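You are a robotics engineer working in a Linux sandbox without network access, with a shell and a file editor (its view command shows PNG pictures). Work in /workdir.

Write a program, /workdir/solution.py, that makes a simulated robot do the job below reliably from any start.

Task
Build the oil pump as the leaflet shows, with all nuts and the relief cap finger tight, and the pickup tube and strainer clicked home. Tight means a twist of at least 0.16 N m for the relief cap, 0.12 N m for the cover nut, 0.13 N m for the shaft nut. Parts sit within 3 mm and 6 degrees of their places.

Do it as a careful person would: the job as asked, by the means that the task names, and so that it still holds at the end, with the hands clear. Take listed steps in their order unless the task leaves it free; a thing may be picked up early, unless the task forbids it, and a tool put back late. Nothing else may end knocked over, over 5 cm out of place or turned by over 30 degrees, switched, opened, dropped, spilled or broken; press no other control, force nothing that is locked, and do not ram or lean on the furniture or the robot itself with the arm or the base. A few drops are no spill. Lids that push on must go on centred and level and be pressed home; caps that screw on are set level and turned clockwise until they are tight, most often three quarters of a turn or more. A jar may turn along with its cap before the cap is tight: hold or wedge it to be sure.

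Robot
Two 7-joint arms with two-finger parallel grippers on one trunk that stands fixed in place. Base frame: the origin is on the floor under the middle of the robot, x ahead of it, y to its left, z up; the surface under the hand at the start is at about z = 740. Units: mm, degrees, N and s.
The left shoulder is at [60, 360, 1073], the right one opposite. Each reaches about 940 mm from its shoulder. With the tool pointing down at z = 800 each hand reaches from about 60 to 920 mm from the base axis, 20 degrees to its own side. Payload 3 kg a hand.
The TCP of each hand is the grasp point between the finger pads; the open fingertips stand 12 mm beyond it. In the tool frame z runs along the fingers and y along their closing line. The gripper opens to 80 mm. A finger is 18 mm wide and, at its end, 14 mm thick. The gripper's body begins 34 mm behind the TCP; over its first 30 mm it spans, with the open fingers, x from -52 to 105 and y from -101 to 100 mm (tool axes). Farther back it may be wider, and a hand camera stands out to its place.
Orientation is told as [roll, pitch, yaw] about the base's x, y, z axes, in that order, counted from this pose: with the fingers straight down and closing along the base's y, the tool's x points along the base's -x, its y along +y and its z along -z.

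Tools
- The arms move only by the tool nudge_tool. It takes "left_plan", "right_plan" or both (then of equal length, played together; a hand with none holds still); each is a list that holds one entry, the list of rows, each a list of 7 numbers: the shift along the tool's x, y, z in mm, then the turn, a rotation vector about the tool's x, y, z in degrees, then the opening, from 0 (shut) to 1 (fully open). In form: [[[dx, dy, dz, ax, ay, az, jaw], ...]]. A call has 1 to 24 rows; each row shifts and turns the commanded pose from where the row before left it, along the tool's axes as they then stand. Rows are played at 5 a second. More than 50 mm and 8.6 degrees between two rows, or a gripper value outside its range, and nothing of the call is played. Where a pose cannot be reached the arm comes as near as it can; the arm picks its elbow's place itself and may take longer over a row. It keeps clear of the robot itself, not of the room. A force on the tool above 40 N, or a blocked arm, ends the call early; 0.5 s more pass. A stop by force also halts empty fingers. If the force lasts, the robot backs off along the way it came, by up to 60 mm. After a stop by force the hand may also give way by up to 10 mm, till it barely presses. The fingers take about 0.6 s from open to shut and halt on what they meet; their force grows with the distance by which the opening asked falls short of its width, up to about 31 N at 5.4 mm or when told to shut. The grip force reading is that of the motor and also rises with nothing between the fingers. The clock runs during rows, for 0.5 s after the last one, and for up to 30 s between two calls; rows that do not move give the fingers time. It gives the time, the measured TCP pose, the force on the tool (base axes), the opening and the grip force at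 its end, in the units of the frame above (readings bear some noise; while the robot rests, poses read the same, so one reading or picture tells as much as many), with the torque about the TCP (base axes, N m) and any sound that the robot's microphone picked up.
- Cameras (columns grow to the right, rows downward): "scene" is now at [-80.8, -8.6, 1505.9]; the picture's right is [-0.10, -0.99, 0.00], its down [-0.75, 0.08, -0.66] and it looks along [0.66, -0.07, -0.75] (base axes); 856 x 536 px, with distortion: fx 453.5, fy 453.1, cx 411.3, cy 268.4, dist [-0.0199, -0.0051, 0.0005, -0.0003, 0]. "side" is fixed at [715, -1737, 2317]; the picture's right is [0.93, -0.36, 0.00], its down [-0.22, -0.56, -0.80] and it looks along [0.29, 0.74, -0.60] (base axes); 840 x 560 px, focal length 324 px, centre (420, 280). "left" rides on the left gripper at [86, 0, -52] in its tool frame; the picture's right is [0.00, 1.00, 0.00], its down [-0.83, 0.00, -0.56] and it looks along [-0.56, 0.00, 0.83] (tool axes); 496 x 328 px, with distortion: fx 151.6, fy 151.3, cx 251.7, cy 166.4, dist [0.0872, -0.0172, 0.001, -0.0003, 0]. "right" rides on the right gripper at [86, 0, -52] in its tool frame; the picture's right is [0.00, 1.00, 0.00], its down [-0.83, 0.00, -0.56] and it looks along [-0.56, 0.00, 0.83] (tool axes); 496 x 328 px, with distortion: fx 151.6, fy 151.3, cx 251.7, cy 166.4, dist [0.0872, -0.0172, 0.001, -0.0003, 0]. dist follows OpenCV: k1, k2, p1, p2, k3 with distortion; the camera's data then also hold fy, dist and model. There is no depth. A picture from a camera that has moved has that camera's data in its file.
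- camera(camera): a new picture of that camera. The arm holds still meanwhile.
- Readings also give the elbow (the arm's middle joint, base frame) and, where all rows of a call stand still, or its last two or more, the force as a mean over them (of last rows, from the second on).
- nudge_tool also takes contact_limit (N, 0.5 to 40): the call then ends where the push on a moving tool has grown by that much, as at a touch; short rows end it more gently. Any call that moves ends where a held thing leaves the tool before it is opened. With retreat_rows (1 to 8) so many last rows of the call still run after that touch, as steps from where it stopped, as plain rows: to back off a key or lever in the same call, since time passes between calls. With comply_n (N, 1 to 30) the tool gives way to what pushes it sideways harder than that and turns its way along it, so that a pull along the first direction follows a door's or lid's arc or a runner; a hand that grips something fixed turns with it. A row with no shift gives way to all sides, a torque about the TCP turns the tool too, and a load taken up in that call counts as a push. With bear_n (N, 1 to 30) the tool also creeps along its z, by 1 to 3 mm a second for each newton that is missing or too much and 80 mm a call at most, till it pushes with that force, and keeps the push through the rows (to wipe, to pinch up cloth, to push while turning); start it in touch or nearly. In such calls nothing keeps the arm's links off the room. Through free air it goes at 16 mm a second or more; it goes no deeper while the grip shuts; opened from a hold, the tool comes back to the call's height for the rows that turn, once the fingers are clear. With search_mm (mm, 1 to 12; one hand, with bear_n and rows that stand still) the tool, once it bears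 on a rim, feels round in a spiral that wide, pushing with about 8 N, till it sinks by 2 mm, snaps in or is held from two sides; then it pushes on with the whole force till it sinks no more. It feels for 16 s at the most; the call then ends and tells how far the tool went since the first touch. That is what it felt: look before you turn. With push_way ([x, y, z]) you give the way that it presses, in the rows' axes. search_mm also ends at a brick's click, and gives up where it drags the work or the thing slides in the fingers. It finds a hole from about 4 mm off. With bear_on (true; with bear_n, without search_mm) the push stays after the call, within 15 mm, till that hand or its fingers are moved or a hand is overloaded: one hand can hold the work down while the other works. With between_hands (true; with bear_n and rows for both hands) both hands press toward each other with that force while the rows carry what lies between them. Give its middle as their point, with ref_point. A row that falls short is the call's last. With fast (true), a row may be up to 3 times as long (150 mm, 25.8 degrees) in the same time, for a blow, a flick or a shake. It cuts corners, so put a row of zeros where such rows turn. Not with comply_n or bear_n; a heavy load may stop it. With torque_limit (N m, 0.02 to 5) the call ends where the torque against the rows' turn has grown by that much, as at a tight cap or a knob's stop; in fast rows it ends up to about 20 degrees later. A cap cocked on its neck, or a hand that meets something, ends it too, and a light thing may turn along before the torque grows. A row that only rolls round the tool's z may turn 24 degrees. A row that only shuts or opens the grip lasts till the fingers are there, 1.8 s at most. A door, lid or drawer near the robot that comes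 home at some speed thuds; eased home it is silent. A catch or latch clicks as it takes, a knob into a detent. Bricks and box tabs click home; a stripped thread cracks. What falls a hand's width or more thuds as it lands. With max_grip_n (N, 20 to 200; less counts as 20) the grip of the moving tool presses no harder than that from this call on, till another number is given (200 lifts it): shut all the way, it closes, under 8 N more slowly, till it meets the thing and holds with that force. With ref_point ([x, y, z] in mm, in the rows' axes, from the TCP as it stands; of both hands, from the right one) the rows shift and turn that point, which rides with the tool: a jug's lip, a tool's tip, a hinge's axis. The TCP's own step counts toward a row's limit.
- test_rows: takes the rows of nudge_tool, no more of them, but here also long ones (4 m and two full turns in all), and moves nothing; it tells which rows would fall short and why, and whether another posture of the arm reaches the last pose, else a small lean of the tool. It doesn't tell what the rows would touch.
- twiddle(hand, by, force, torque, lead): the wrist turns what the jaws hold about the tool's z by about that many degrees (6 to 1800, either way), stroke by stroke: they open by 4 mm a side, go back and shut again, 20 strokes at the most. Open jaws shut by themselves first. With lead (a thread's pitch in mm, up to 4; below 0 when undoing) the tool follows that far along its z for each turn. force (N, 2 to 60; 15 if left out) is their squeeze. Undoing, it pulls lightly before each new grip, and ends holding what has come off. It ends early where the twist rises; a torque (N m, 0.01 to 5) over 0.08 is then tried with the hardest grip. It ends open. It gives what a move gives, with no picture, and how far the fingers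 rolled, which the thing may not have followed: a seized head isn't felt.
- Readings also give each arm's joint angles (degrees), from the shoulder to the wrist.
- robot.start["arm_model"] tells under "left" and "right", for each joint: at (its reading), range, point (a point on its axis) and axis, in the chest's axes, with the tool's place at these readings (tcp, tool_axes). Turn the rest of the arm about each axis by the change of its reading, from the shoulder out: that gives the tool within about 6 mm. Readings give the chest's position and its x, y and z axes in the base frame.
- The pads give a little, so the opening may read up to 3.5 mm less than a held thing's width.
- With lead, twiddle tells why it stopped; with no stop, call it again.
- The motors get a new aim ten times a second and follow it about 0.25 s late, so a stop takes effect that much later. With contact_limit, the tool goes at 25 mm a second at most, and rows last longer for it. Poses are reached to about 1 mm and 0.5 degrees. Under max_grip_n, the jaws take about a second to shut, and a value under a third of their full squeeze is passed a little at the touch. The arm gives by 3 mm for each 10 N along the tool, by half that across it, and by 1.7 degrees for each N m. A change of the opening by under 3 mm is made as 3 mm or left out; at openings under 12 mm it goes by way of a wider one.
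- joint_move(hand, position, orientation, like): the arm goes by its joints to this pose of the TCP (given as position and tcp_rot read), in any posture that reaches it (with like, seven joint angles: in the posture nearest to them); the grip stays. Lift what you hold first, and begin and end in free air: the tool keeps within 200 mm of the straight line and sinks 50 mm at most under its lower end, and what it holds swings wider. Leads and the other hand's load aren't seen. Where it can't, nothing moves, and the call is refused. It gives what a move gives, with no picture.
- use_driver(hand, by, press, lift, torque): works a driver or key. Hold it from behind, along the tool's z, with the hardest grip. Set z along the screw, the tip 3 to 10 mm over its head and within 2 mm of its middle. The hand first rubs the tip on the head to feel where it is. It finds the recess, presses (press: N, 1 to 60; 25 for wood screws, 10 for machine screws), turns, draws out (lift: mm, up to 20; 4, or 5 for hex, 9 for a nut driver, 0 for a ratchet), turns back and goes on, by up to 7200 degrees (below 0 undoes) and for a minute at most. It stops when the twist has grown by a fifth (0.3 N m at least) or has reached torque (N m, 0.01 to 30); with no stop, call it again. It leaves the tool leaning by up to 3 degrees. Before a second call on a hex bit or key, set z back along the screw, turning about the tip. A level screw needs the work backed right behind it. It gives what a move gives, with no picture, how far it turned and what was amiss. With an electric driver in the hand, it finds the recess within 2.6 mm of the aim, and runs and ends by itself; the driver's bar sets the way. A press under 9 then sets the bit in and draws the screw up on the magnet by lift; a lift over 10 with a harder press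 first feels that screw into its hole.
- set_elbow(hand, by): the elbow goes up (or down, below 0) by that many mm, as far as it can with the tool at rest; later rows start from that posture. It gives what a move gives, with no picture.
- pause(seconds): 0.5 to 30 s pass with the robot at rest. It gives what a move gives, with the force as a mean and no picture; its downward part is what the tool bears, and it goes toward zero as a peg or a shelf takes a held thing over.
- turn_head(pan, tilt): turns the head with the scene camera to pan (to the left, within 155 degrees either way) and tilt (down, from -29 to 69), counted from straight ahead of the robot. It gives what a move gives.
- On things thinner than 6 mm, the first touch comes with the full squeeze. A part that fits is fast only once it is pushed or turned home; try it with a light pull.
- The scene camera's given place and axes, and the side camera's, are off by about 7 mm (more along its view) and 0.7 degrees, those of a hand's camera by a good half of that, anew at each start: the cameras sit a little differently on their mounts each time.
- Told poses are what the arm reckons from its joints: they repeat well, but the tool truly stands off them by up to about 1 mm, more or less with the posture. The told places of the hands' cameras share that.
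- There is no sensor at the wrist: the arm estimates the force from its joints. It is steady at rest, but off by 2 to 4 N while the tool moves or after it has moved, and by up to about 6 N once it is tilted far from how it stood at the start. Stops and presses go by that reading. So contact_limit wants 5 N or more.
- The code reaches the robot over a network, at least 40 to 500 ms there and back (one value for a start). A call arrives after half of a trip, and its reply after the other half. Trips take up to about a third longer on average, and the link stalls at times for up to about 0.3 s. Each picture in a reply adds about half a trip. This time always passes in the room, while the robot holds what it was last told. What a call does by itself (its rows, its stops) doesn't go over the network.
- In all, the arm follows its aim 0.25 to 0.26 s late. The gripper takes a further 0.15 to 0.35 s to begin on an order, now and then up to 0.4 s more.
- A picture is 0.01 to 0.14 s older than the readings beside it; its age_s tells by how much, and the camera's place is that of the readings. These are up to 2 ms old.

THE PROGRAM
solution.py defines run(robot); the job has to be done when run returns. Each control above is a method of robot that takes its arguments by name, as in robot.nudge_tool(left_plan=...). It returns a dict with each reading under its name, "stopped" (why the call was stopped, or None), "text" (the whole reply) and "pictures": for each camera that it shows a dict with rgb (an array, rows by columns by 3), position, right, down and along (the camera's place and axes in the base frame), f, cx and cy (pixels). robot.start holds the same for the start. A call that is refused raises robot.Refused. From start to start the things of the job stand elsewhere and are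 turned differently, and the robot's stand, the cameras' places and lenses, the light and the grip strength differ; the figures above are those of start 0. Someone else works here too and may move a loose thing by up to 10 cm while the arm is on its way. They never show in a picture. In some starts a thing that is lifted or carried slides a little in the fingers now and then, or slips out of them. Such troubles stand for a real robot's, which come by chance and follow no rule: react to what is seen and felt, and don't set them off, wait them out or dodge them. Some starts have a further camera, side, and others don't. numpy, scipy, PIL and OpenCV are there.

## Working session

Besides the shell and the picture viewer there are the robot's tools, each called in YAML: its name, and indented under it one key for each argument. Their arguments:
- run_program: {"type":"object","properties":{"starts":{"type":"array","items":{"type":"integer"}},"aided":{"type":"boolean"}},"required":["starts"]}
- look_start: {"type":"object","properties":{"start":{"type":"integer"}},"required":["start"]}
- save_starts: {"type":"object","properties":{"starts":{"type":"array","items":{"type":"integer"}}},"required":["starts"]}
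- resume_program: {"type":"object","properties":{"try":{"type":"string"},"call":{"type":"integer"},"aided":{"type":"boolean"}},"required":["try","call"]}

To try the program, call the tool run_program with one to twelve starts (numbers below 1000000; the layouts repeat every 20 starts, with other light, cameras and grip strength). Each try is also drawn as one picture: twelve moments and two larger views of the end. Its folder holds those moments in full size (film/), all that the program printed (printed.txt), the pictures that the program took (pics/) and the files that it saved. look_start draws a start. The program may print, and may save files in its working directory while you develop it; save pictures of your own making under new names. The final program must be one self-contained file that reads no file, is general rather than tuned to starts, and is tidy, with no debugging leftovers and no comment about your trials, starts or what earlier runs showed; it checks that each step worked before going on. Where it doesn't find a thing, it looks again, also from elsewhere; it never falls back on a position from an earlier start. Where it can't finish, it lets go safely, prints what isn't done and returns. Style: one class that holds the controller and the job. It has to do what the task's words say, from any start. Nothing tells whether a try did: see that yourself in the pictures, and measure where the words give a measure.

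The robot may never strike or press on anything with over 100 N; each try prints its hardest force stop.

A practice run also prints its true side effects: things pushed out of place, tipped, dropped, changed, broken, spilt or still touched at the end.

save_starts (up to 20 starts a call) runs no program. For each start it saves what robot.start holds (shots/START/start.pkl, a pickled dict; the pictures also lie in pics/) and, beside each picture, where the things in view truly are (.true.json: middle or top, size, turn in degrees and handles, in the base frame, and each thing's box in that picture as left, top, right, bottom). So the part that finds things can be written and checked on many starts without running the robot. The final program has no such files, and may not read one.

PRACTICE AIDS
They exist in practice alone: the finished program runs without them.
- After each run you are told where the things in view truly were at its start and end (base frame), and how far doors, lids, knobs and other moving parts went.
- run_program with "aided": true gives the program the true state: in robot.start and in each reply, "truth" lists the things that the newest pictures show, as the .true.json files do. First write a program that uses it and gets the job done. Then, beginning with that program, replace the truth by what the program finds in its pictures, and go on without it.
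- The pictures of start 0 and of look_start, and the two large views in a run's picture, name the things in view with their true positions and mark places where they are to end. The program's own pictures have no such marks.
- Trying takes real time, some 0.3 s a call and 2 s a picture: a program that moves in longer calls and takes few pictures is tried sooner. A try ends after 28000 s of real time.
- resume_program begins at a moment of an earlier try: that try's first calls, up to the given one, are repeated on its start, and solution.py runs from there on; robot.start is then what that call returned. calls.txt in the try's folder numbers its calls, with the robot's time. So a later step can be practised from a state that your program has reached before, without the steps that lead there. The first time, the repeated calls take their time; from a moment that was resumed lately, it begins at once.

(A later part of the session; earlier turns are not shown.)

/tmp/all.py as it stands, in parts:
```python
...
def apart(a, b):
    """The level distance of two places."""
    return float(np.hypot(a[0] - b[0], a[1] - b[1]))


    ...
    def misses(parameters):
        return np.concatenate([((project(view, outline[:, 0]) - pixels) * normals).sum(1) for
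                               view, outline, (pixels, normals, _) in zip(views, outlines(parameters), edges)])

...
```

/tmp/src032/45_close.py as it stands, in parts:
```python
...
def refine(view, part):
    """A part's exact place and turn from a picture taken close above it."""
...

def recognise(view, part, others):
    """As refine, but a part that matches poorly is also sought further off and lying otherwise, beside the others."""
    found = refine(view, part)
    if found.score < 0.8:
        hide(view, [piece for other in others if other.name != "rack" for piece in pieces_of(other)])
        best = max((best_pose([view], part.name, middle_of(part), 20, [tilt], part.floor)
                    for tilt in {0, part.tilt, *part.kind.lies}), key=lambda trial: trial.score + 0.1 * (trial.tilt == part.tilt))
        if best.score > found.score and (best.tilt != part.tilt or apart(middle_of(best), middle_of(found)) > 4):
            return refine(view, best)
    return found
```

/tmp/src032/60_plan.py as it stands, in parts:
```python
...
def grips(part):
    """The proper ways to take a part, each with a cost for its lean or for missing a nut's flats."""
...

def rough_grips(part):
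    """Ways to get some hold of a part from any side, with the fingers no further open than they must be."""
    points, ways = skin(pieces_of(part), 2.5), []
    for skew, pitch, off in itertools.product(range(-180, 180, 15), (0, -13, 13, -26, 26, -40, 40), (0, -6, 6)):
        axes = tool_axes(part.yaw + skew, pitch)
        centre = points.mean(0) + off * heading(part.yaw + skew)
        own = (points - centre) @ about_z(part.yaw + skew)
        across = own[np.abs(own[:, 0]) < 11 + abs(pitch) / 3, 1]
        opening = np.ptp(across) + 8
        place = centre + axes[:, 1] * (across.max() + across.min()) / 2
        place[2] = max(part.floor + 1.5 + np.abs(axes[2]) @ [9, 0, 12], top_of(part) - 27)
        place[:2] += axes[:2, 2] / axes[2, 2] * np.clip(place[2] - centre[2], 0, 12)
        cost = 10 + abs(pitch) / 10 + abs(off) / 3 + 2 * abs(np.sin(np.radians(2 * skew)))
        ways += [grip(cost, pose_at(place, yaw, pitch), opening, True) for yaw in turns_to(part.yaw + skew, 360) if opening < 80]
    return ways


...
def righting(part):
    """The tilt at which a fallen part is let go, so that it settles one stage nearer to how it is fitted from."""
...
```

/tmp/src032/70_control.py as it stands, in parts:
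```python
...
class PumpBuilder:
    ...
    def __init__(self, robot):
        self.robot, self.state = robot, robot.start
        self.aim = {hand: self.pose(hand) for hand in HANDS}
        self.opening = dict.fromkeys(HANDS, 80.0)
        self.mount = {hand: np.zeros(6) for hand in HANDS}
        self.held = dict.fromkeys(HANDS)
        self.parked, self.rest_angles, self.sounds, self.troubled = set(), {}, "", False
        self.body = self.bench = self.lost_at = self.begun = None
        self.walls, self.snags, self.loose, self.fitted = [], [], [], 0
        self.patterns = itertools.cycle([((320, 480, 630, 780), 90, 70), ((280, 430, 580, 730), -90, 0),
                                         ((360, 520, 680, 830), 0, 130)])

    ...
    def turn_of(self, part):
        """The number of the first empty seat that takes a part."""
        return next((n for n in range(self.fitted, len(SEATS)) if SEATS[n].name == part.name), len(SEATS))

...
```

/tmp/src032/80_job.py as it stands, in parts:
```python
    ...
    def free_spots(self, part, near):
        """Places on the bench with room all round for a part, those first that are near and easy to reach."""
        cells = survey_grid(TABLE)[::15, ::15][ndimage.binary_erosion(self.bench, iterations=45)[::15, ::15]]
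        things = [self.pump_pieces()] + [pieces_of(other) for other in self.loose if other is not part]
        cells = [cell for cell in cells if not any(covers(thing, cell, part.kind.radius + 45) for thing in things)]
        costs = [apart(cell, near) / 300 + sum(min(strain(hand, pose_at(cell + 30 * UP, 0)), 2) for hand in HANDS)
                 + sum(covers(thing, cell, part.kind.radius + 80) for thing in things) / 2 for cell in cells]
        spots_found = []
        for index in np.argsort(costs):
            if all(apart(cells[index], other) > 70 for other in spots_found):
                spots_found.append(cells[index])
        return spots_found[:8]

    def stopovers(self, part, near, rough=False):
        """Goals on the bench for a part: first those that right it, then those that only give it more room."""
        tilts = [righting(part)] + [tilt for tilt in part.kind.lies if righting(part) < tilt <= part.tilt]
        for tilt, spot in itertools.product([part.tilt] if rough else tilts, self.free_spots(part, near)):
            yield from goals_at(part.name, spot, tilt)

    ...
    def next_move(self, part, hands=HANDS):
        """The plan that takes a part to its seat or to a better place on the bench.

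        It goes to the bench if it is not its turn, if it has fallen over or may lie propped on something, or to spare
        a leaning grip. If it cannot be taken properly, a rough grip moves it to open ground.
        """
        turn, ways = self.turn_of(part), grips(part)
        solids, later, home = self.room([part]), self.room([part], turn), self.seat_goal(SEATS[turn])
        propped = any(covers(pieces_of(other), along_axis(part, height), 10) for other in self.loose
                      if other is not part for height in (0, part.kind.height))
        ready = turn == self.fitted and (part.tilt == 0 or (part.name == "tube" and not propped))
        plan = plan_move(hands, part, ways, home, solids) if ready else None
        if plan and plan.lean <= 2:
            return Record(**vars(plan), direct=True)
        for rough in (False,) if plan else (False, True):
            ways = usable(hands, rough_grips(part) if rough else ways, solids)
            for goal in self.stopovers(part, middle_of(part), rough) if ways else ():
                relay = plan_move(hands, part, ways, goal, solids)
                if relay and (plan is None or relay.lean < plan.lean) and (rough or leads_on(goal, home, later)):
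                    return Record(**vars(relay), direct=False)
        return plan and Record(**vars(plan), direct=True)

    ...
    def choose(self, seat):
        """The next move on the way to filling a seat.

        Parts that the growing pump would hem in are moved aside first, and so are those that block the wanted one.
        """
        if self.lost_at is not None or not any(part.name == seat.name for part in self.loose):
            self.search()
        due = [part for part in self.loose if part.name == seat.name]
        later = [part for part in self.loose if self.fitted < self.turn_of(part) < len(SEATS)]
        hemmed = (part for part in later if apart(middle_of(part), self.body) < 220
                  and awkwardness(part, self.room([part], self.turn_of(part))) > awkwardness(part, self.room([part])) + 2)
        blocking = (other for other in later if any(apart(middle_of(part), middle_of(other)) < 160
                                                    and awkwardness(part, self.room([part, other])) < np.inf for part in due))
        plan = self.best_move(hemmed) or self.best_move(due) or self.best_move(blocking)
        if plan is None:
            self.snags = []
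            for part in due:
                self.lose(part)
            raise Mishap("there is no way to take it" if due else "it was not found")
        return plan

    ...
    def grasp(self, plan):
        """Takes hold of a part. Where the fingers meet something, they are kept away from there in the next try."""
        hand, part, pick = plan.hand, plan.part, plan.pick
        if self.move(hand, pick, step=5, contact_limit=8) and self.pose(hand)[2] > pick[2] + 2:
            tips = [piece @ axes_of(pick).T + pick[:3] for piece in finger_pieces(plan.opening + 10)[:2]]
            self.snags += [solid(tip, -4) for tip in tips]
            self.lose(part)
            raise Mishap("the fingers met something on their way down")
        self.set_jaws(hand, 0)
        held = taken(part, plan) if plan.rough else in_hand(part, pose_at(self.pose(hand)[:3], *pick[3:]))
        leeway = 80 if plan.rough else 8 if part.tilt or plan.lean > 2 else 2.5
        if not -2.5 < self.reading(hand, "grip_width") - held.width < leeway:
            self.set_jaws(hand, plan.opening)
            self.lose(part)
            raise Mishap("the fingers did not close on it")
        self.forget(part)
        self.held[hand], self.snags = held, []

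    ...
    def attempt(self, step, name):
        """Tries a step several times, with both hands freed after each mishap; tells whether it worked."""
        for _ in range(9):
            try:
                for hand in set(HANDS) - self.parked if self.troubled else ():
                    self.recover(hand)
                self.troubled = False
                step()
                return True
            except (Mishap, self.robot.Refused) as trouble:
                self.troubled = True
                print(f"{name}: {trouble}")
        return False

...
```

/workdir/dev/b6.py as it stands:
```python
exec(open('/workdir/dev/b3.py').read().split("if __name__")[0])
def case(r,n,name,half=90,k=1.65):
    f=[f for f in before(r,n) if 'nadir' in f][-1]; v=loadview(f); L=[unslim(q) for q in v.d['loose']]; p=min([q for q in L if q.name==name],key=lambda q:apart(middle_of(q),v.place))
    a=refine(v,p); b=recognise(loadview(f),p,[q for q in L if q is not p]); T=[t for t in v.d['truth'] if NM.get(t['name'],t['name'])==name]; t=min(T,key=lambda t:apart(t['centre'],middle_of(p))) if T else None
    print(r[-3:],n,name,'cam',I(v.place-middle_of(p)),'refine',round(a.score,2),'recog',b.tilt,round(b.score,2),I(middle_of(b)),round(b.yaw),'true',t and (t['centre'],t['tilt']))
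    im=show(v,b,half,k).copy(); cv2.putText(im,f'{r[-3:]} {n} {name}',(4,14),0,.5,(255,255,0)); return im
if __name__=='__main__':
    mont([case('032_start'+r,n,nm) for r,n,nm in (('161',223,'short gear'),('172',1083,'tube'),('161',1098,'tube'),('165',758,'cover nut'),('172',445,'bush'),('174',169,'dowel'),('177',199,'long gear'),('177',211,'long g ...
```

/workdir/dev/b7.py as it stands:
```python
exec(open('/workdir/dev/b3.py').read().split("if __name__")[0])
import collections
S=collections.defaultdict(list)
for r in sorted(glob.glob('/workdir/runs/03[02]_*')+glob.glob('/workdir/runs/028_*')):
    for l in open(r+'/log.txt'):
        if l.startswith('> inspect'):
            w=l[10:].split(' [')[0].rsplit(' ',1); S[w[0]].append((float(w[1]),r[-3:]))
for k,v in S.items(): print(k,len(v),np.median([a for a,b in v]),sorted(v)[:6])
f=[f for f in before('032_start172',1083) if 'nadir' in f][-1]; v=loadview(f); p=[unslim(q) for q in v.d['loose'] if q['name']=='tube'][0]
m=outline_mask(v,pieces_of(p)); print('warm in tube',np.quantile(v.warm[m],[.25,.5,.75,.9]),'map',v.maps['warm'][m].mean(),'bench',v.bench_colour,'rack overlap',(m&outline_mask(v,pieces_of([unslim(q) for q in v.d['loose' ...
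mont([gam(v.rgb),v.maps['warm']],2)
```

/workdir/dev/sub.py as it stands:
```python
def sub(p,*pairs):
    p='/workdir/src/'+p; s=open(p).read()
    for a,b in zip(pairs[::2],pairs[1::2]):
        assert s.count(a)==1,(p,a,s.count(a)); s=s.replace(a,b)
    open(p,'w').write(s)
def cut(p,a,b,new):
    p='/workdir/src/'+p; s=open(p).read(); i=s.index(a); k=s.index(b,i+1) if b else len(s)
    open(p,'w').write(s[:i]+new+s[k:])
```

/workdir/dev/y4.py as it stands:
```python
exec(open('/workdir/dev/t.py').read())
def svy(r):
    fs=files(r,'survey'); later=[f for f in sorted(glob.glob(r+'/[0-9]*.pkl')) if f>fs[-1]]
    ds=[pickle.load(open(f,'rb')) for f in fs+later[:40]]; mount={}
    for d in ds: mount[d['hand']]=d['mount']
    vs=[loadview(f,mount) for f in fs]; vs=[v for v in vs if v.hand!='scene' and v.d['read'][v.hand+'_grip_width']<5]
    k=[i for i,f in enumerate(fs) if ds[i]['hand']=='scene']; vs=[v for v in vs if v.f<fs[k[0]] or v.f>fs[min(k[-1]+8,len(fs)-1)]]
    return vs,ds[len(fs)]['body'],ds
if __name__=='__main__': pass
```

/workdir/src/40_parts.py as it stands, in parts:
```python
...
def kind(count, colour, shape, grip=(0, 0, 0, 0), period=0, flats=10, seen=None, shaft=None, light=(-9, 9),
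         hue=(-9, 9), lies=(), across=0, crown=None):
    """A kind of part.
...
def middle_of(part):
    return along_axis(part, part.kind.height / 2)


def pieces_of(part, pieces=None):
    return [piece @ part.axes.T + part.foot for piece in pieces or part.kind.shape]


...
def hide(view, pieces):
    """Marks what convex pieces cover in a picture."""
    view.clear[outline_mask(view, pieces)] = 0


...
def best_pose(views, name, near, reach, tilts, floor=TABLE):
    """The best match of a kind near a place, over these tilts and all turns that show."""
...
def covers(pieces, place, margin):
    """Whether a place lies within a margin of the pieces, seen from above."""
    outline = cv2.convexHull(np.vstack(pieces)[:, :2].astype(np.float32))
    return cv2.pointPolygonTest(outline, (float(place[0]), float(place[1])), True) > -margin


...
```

```bash
cd /workdir; cat > /tmp/e1.py <<'EOF'
exec(open('/workdir/dev/sub.py').read())
cut('45_close.py','def recognise(',None,'''def recognise(view, part, others):
    """As refine, but a part that matches poorly is also sought further off and lying otherwise, beside the others."""
    found = refine(view, part)
    if found.score > 0.8:
        return found
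    hide(view, [piece for other in others if other.name != "rack" for piece in pieces_of(other)])
    trials = [best_pose([view], part.name, middle_of(part), 20, [tilt], part.floor)
              for tilt in {0, part.tilt, *part.kind.lies}]
    best = max(trials, key=lambda trial: trial.score + 0.1 * (trial.tilt == part.tilt))
    if best.tilt == part.tilt and apart(middle_of(best), middle_of(found)) < 4:
        return found
    best = refine(view, best)
    return best if best.score > found.score + 0.08 else found
''')
EOF
python /tmp/e1.py; ./mk.sh dev/hook.py dev/full.py; time python dev/b6.py; python dev/b7.py | cut -c1-200
```

```text
161 223 short gear cam [20, 0, 114] refine 0.43 recog 113 0.43 [670, 61, 759] -11 true ([672.0, 62.0, 759.0], 113)
172 1083 tube cam [-22, 2, 128] refine 0.68 recog 77.1 0.68 [600, 263, 759] 15 true None
161 1098 tube cam [12, -20, 125] refine 0.68 recog 77.1 0.68 [735, -13, 759] 132 true None
165 758 cover nut cam [8, -28, 81] refine 0.52 recog 110 0.61 [592, -106, 751] 85 true ([588.0, -106.0, 745.0], 0)
172 445 bush cam [0, -10, 83] refine 0.74 recog 0 0.74 [449, -17, 766] 0 true ([448.0, -18.0, 766.0], 0)
174 169 dowel cam [4, -8, 99] refine 0.0 recog 0 0.0 [495, -403, 761] 0 true ([517.0, 17.0, 775.0], 0)
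177 199 long gear cam [15, 9, 118] refine 0.59 recog 103 0.59 [593, -50, 756] 216 true ([596.0, -48.0, 756.0], 104)
177 211 long gear cam [16, -7, 117] refine 0.11 recog 103 0.11 [631, 44, 756] -192 true ([656.0, 55.0, 756.0], 104)
177 225 long gear cam [-13, 10, 109] refine 0.57 recog 103 0.57 [655, 56, 756] 158 true ([656.0, 55.0, 756.0], 104)
177 239 long gear cam [-16, 1, 125] refine 0.51 recog 31 0.51 [621, 36, 787] 177 true ([601.0, 39.0, 772.0], 73)
177 320 long gear cam [-2, 15, 130] refine 0.35 recog 0 0.35 [629, 39, 790] 33 true ([601.0, 39.0, 772.0], 73)
161 1128 tube cam [21, 1, 125] refine 0.61 recog 77.1 0.61 [713, 8, 759] 181 true None
dowel 87 0.77 [(0.33, '172'), (0.48, '118'), (0.56, '172'), (0.57, '172'), (0.59, '172'), (0.62, '172')]
short gear 45 0.74 [(0.49, '101'), (0.54, '170'), (0.59, '101'), (0.59, '120'), (0.6, '170'), (0.6, '170')]
long gear 57 0.7 [(0.35, '177'), (0.37, '177'), (0.5, '177'), (0.51, '177'), (0.57, '177'), (0.57, '177')]
plunger 43 0.85 [(0.69, '172'), (0.77, '126'), (0.77, '172'), (0.78, '106'), (0.79, '130'), (0.8, '116')]
spring 42 0.875 [(0.75, '165'), (0.79, '113'), (0.82, '115'), (0.82, '118'), (0.82, '122'), (0.82, '122')]
relief cap 40 0.77 [(0.61, '106'), (0.7, '161'), (0.71, '130'), (0.71, '161'), (0.71, '167'), (0.72, '105')]
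cover 40 0.76 [(0.5, '118'), (0.6, '105'), (0.63, '118'), (0.68, '117'), (0.7, '103'), (0.7, '115')]
bush 85 0.9 [(0.73, '167'), (0.73, '167'), (0.74, '167'), (0.74, '172'), (0.75, '167'), (0.75, '170')]
cover nut 138 0.86 [(0.51, '165'), (0.52, '165'), (0.52, '165'), (0.53, '165'), (0.65, '165'), (0.69, '106')]
drive gear 36 0.51 [(0.43, '117'), (0.44, '172'), (0.47, '167'), (0.47, '174'), (0.48, '106'), (0.48, '119')]
shaft nut 40 0.895 [(0.8, '172'), (0.83, '172'), (0.85, '163'), (0.85, '174'), (0.86, '103'), (0.86, '116')]
tube 47 0.67 [(0.37, '167'), (0.38, '167'), (0.47, '103'), (0.49, '103'), (0.54, '163'), (0.55, '101')]
strainer 32 0.78 [(0.59, '105'), (0.61, '165'), (0.63, '165'), (0.64, '113'), (0.64, '128'), (0.66, '117')]
warm in tube [0.12 0.46 0.56 0.62] map 0.63673747 bench [54. 68. 57.] rack overlap 0.0
real	0m3.226s
user	0m3.332s
sys	0m0.107s
```

```bash
cd /workdir; cat > /tmp/e2.py <<'EOF'
exec(open('/workdir/dev/sub.py').read())
sub('70_control.py','self.walls, self.snags, self.loose, self.fitted = [], [], [], 0','self.walls, self.snags, self.misses, self.loose, self.fitted = [], [], [], [], 0')
sub('60_plan.py','''def rough_grips(part):
    """Ways to get some hold of a part from any side, with the fingers no further open than they must be."""''','''def rough_grips(part, spare):
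    """Ways to get some hold of a part from any side, with the fingers open by so much more than they must be."""''',
'opening = np.ptp(across) + 8','opening = np.ptp(across) + spare')
sub('80_job.py','''        cells = [cell for cell in cells if not any(covers(thing, cell, part.kind.radius + 45) for thing in things)]''',
'''        size = max(part.kind.radius, part.kind.height / 2 * (part.tilt > 0))
        cells = [cell for cell in cells if not any(covers(thing, cell, size + 45) for thing in things)]''',
'sum(covers(thing, cell, part.kind.radius + 80) for thing in things)','sum(covers(thing, cell, size + 80) for thing in things)',
'if righting(part) < tilt <= part.tilt]','if max(righting(part), 45) < tilt <= part.tilt]',
'''        turn, ways = self.turn_of(part), grips(part)
''','''        misses = sum(apart(place, middle_of(part)) < 30 for place in self.misses)
        turn, ways = self.turn_of(part), grips(part) if misses < 2 else []
''',
'rough_grips(part) if rough else ways','rough_grips(part, 8 + 4 * misses) if rough else ways',
'If it cannot be taken properly, a rough grip moves it to open ground.','If it cannot be taken properly, or has been missed twice, a rough grip moves it to open ground.',
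'''            self.snags = []
            for part in due:''','''            self.snags, self.misses = [], []
            for part in due:''',
'''        hand, part, pick = plan.hand, plan.part, plan.pick
''','''        hand, part, pick = plan.hand, plan.part, plan.pick
        self.misses.append(middle_of(part))
''',
'self.held[hand], self.snags = held, []','self.held[hand], self.snags, self.misses = held, [], []',
'for _ in range(9):','for _ in range(12):')
EOF
python /tmp/e2.py; ./mk.sh dev/hook.py dev/full.py; grep -c "slipped" runs/0[23][0-9]_*/printed.txt | grep -v ":0" | grep -v "^runs/03[12]" | head -50; ls dev
```

```text
runs/024_start60/printed.txt:1
runs/024_start64/printed.txt:4
runs/025_start61/printed.txt:1
runs/025_start71/printed.txt:1
runs/027_start100/printed.txt:2
runs/027_start107/printed.txt:1
runs/027_start114/printed.txt:2
runs/028_start106/printed.txt:2
runs/028_start116/printed.txt:1
runs/030_start120/printed.txt:3
runs/030_start122/printed.txt:1
runs/030_start126/printed.txt:2
runs/030_start128/printed.txt:2
runs/030_start130/printed.txt:1
runs/030_start134/printed.txt:1
a1.py
a2.py
a3.py
a4.py
a5.py
a6.py
a7.py
a8.py
a9.py
arm.py
b1.py
b2.py
b3.py
b4.py
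b5.py
b6.py
b7.py
base.py
c1.py
c2.py
cal.pkl
cal0.pkl
chaos.py
e1.py
e10.py
e11.py
e12.py
e13.py
e14.py
e15.py
e16.py
e2.py
e3.py
e4.py
e5.py
e6.py
e7.py
e8.py
e9.py
fit.py
found.pkl
full.py
g1.pkl
g1.py
g2.py
g3.py
g4.py
hook.py
jb.py
kin.py
l119.pkl
lay.py
lay0.pkl
lay1.pkl
lg.sh
mont.py
p1.py
p10.py
p2.py
p3.py
p4.py
p5.py
p6.py
p7.py
p8.py
p9.py
q1.py
q2.py
q3.py
q4.py
q5.py
q6.py
q7.py
q8.py
r1.py
r2.py
r3.py
r4.py
r5.py
s1.py
s2.py
s3.py
s4.py
s5.py
s6.py
sub.py
t.py
t1.py
t2.py
trk.py
x1.py
x2.py
y1.py
y2.py
y3.py
y4.py
y5.py
y6.py
z1.py
z2.py
z3.py
z4.py
z5.py
z6.py
z7.py
z8.py
```

```bash
cd /workdir; awk 'length>120{print FILENAME": "FNR": "length}' src/*.py; cat dev/z3.py; (nohup python dev/z3.py 0 028 030 > /tmp/z30.txt 2>&1; nohup python dev/z3.py 1 028 030 > /tmp/z31.txt 2>&1) > /dev/null 2>&1 &
```

```text
src/40_parts.py: 63: 121
src/40_parts.py: 68: 123
src/40_parts.py: 334: 123
src/40_parts.py: 338: 124
src/45_close.py: 5: 121
src/60_plan.py: 60: 124
src/60_plan.py: 77: 129
src/60_plan.py: 84: 133
src/60_plan.py: 149: 125
src/60_plan.py: 214: 123
src/70_control.py: 185: 125
src/80_job.py: 56: 121
src/80_job.py: 68: 122
src/80_job.py: 70: 126
exec(open('/workdir/dev/y4.py').read().split("if __name__")[0])
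runs=sorted(sum([glob.glob(f'/workdir/runs/{p}_start*') for p in sys.argv[2:]],[]))
for r in runs[int(sys.argv[1])::2]:
    try: vs,body,ds=svy(r)
    except Exception as e: print(r[-12:],'skip',repr(e)[:50]); continue
    t0=time.time(); bench,walls=map_bench(vs)
    f=find_parts(vs,['rack']+[s.name for s in SEATS],[],[placed(body,p) for p in BODY_PIECES],bench,.22)
    T=[t for d in ds[:len(files(r,'survey'))] for t in d['truth'] or []]
    bad=[]
    for p in f:
        c=[t for t in T if p.name in NM.get(t['name'],t['name'])]
        if c and min(apart(t['centre'],middle_of(p)) for t in c)>5: bad.append((p.name,round(min(apart(t['centre'],middle_of(p)) for t in c))))
    print(r[-12:],len(vs),len(f),round(time.time()-t0),'low',[(p.name,p.tilt,round(p.score,2)) for p in f if p.score<.55 or (p.tilt and p.name!='tube')],'rack',[round(p.score,2) for p in f if p.name=='rack'],'BAD' if bad else '',bad or '',flush=True)
```

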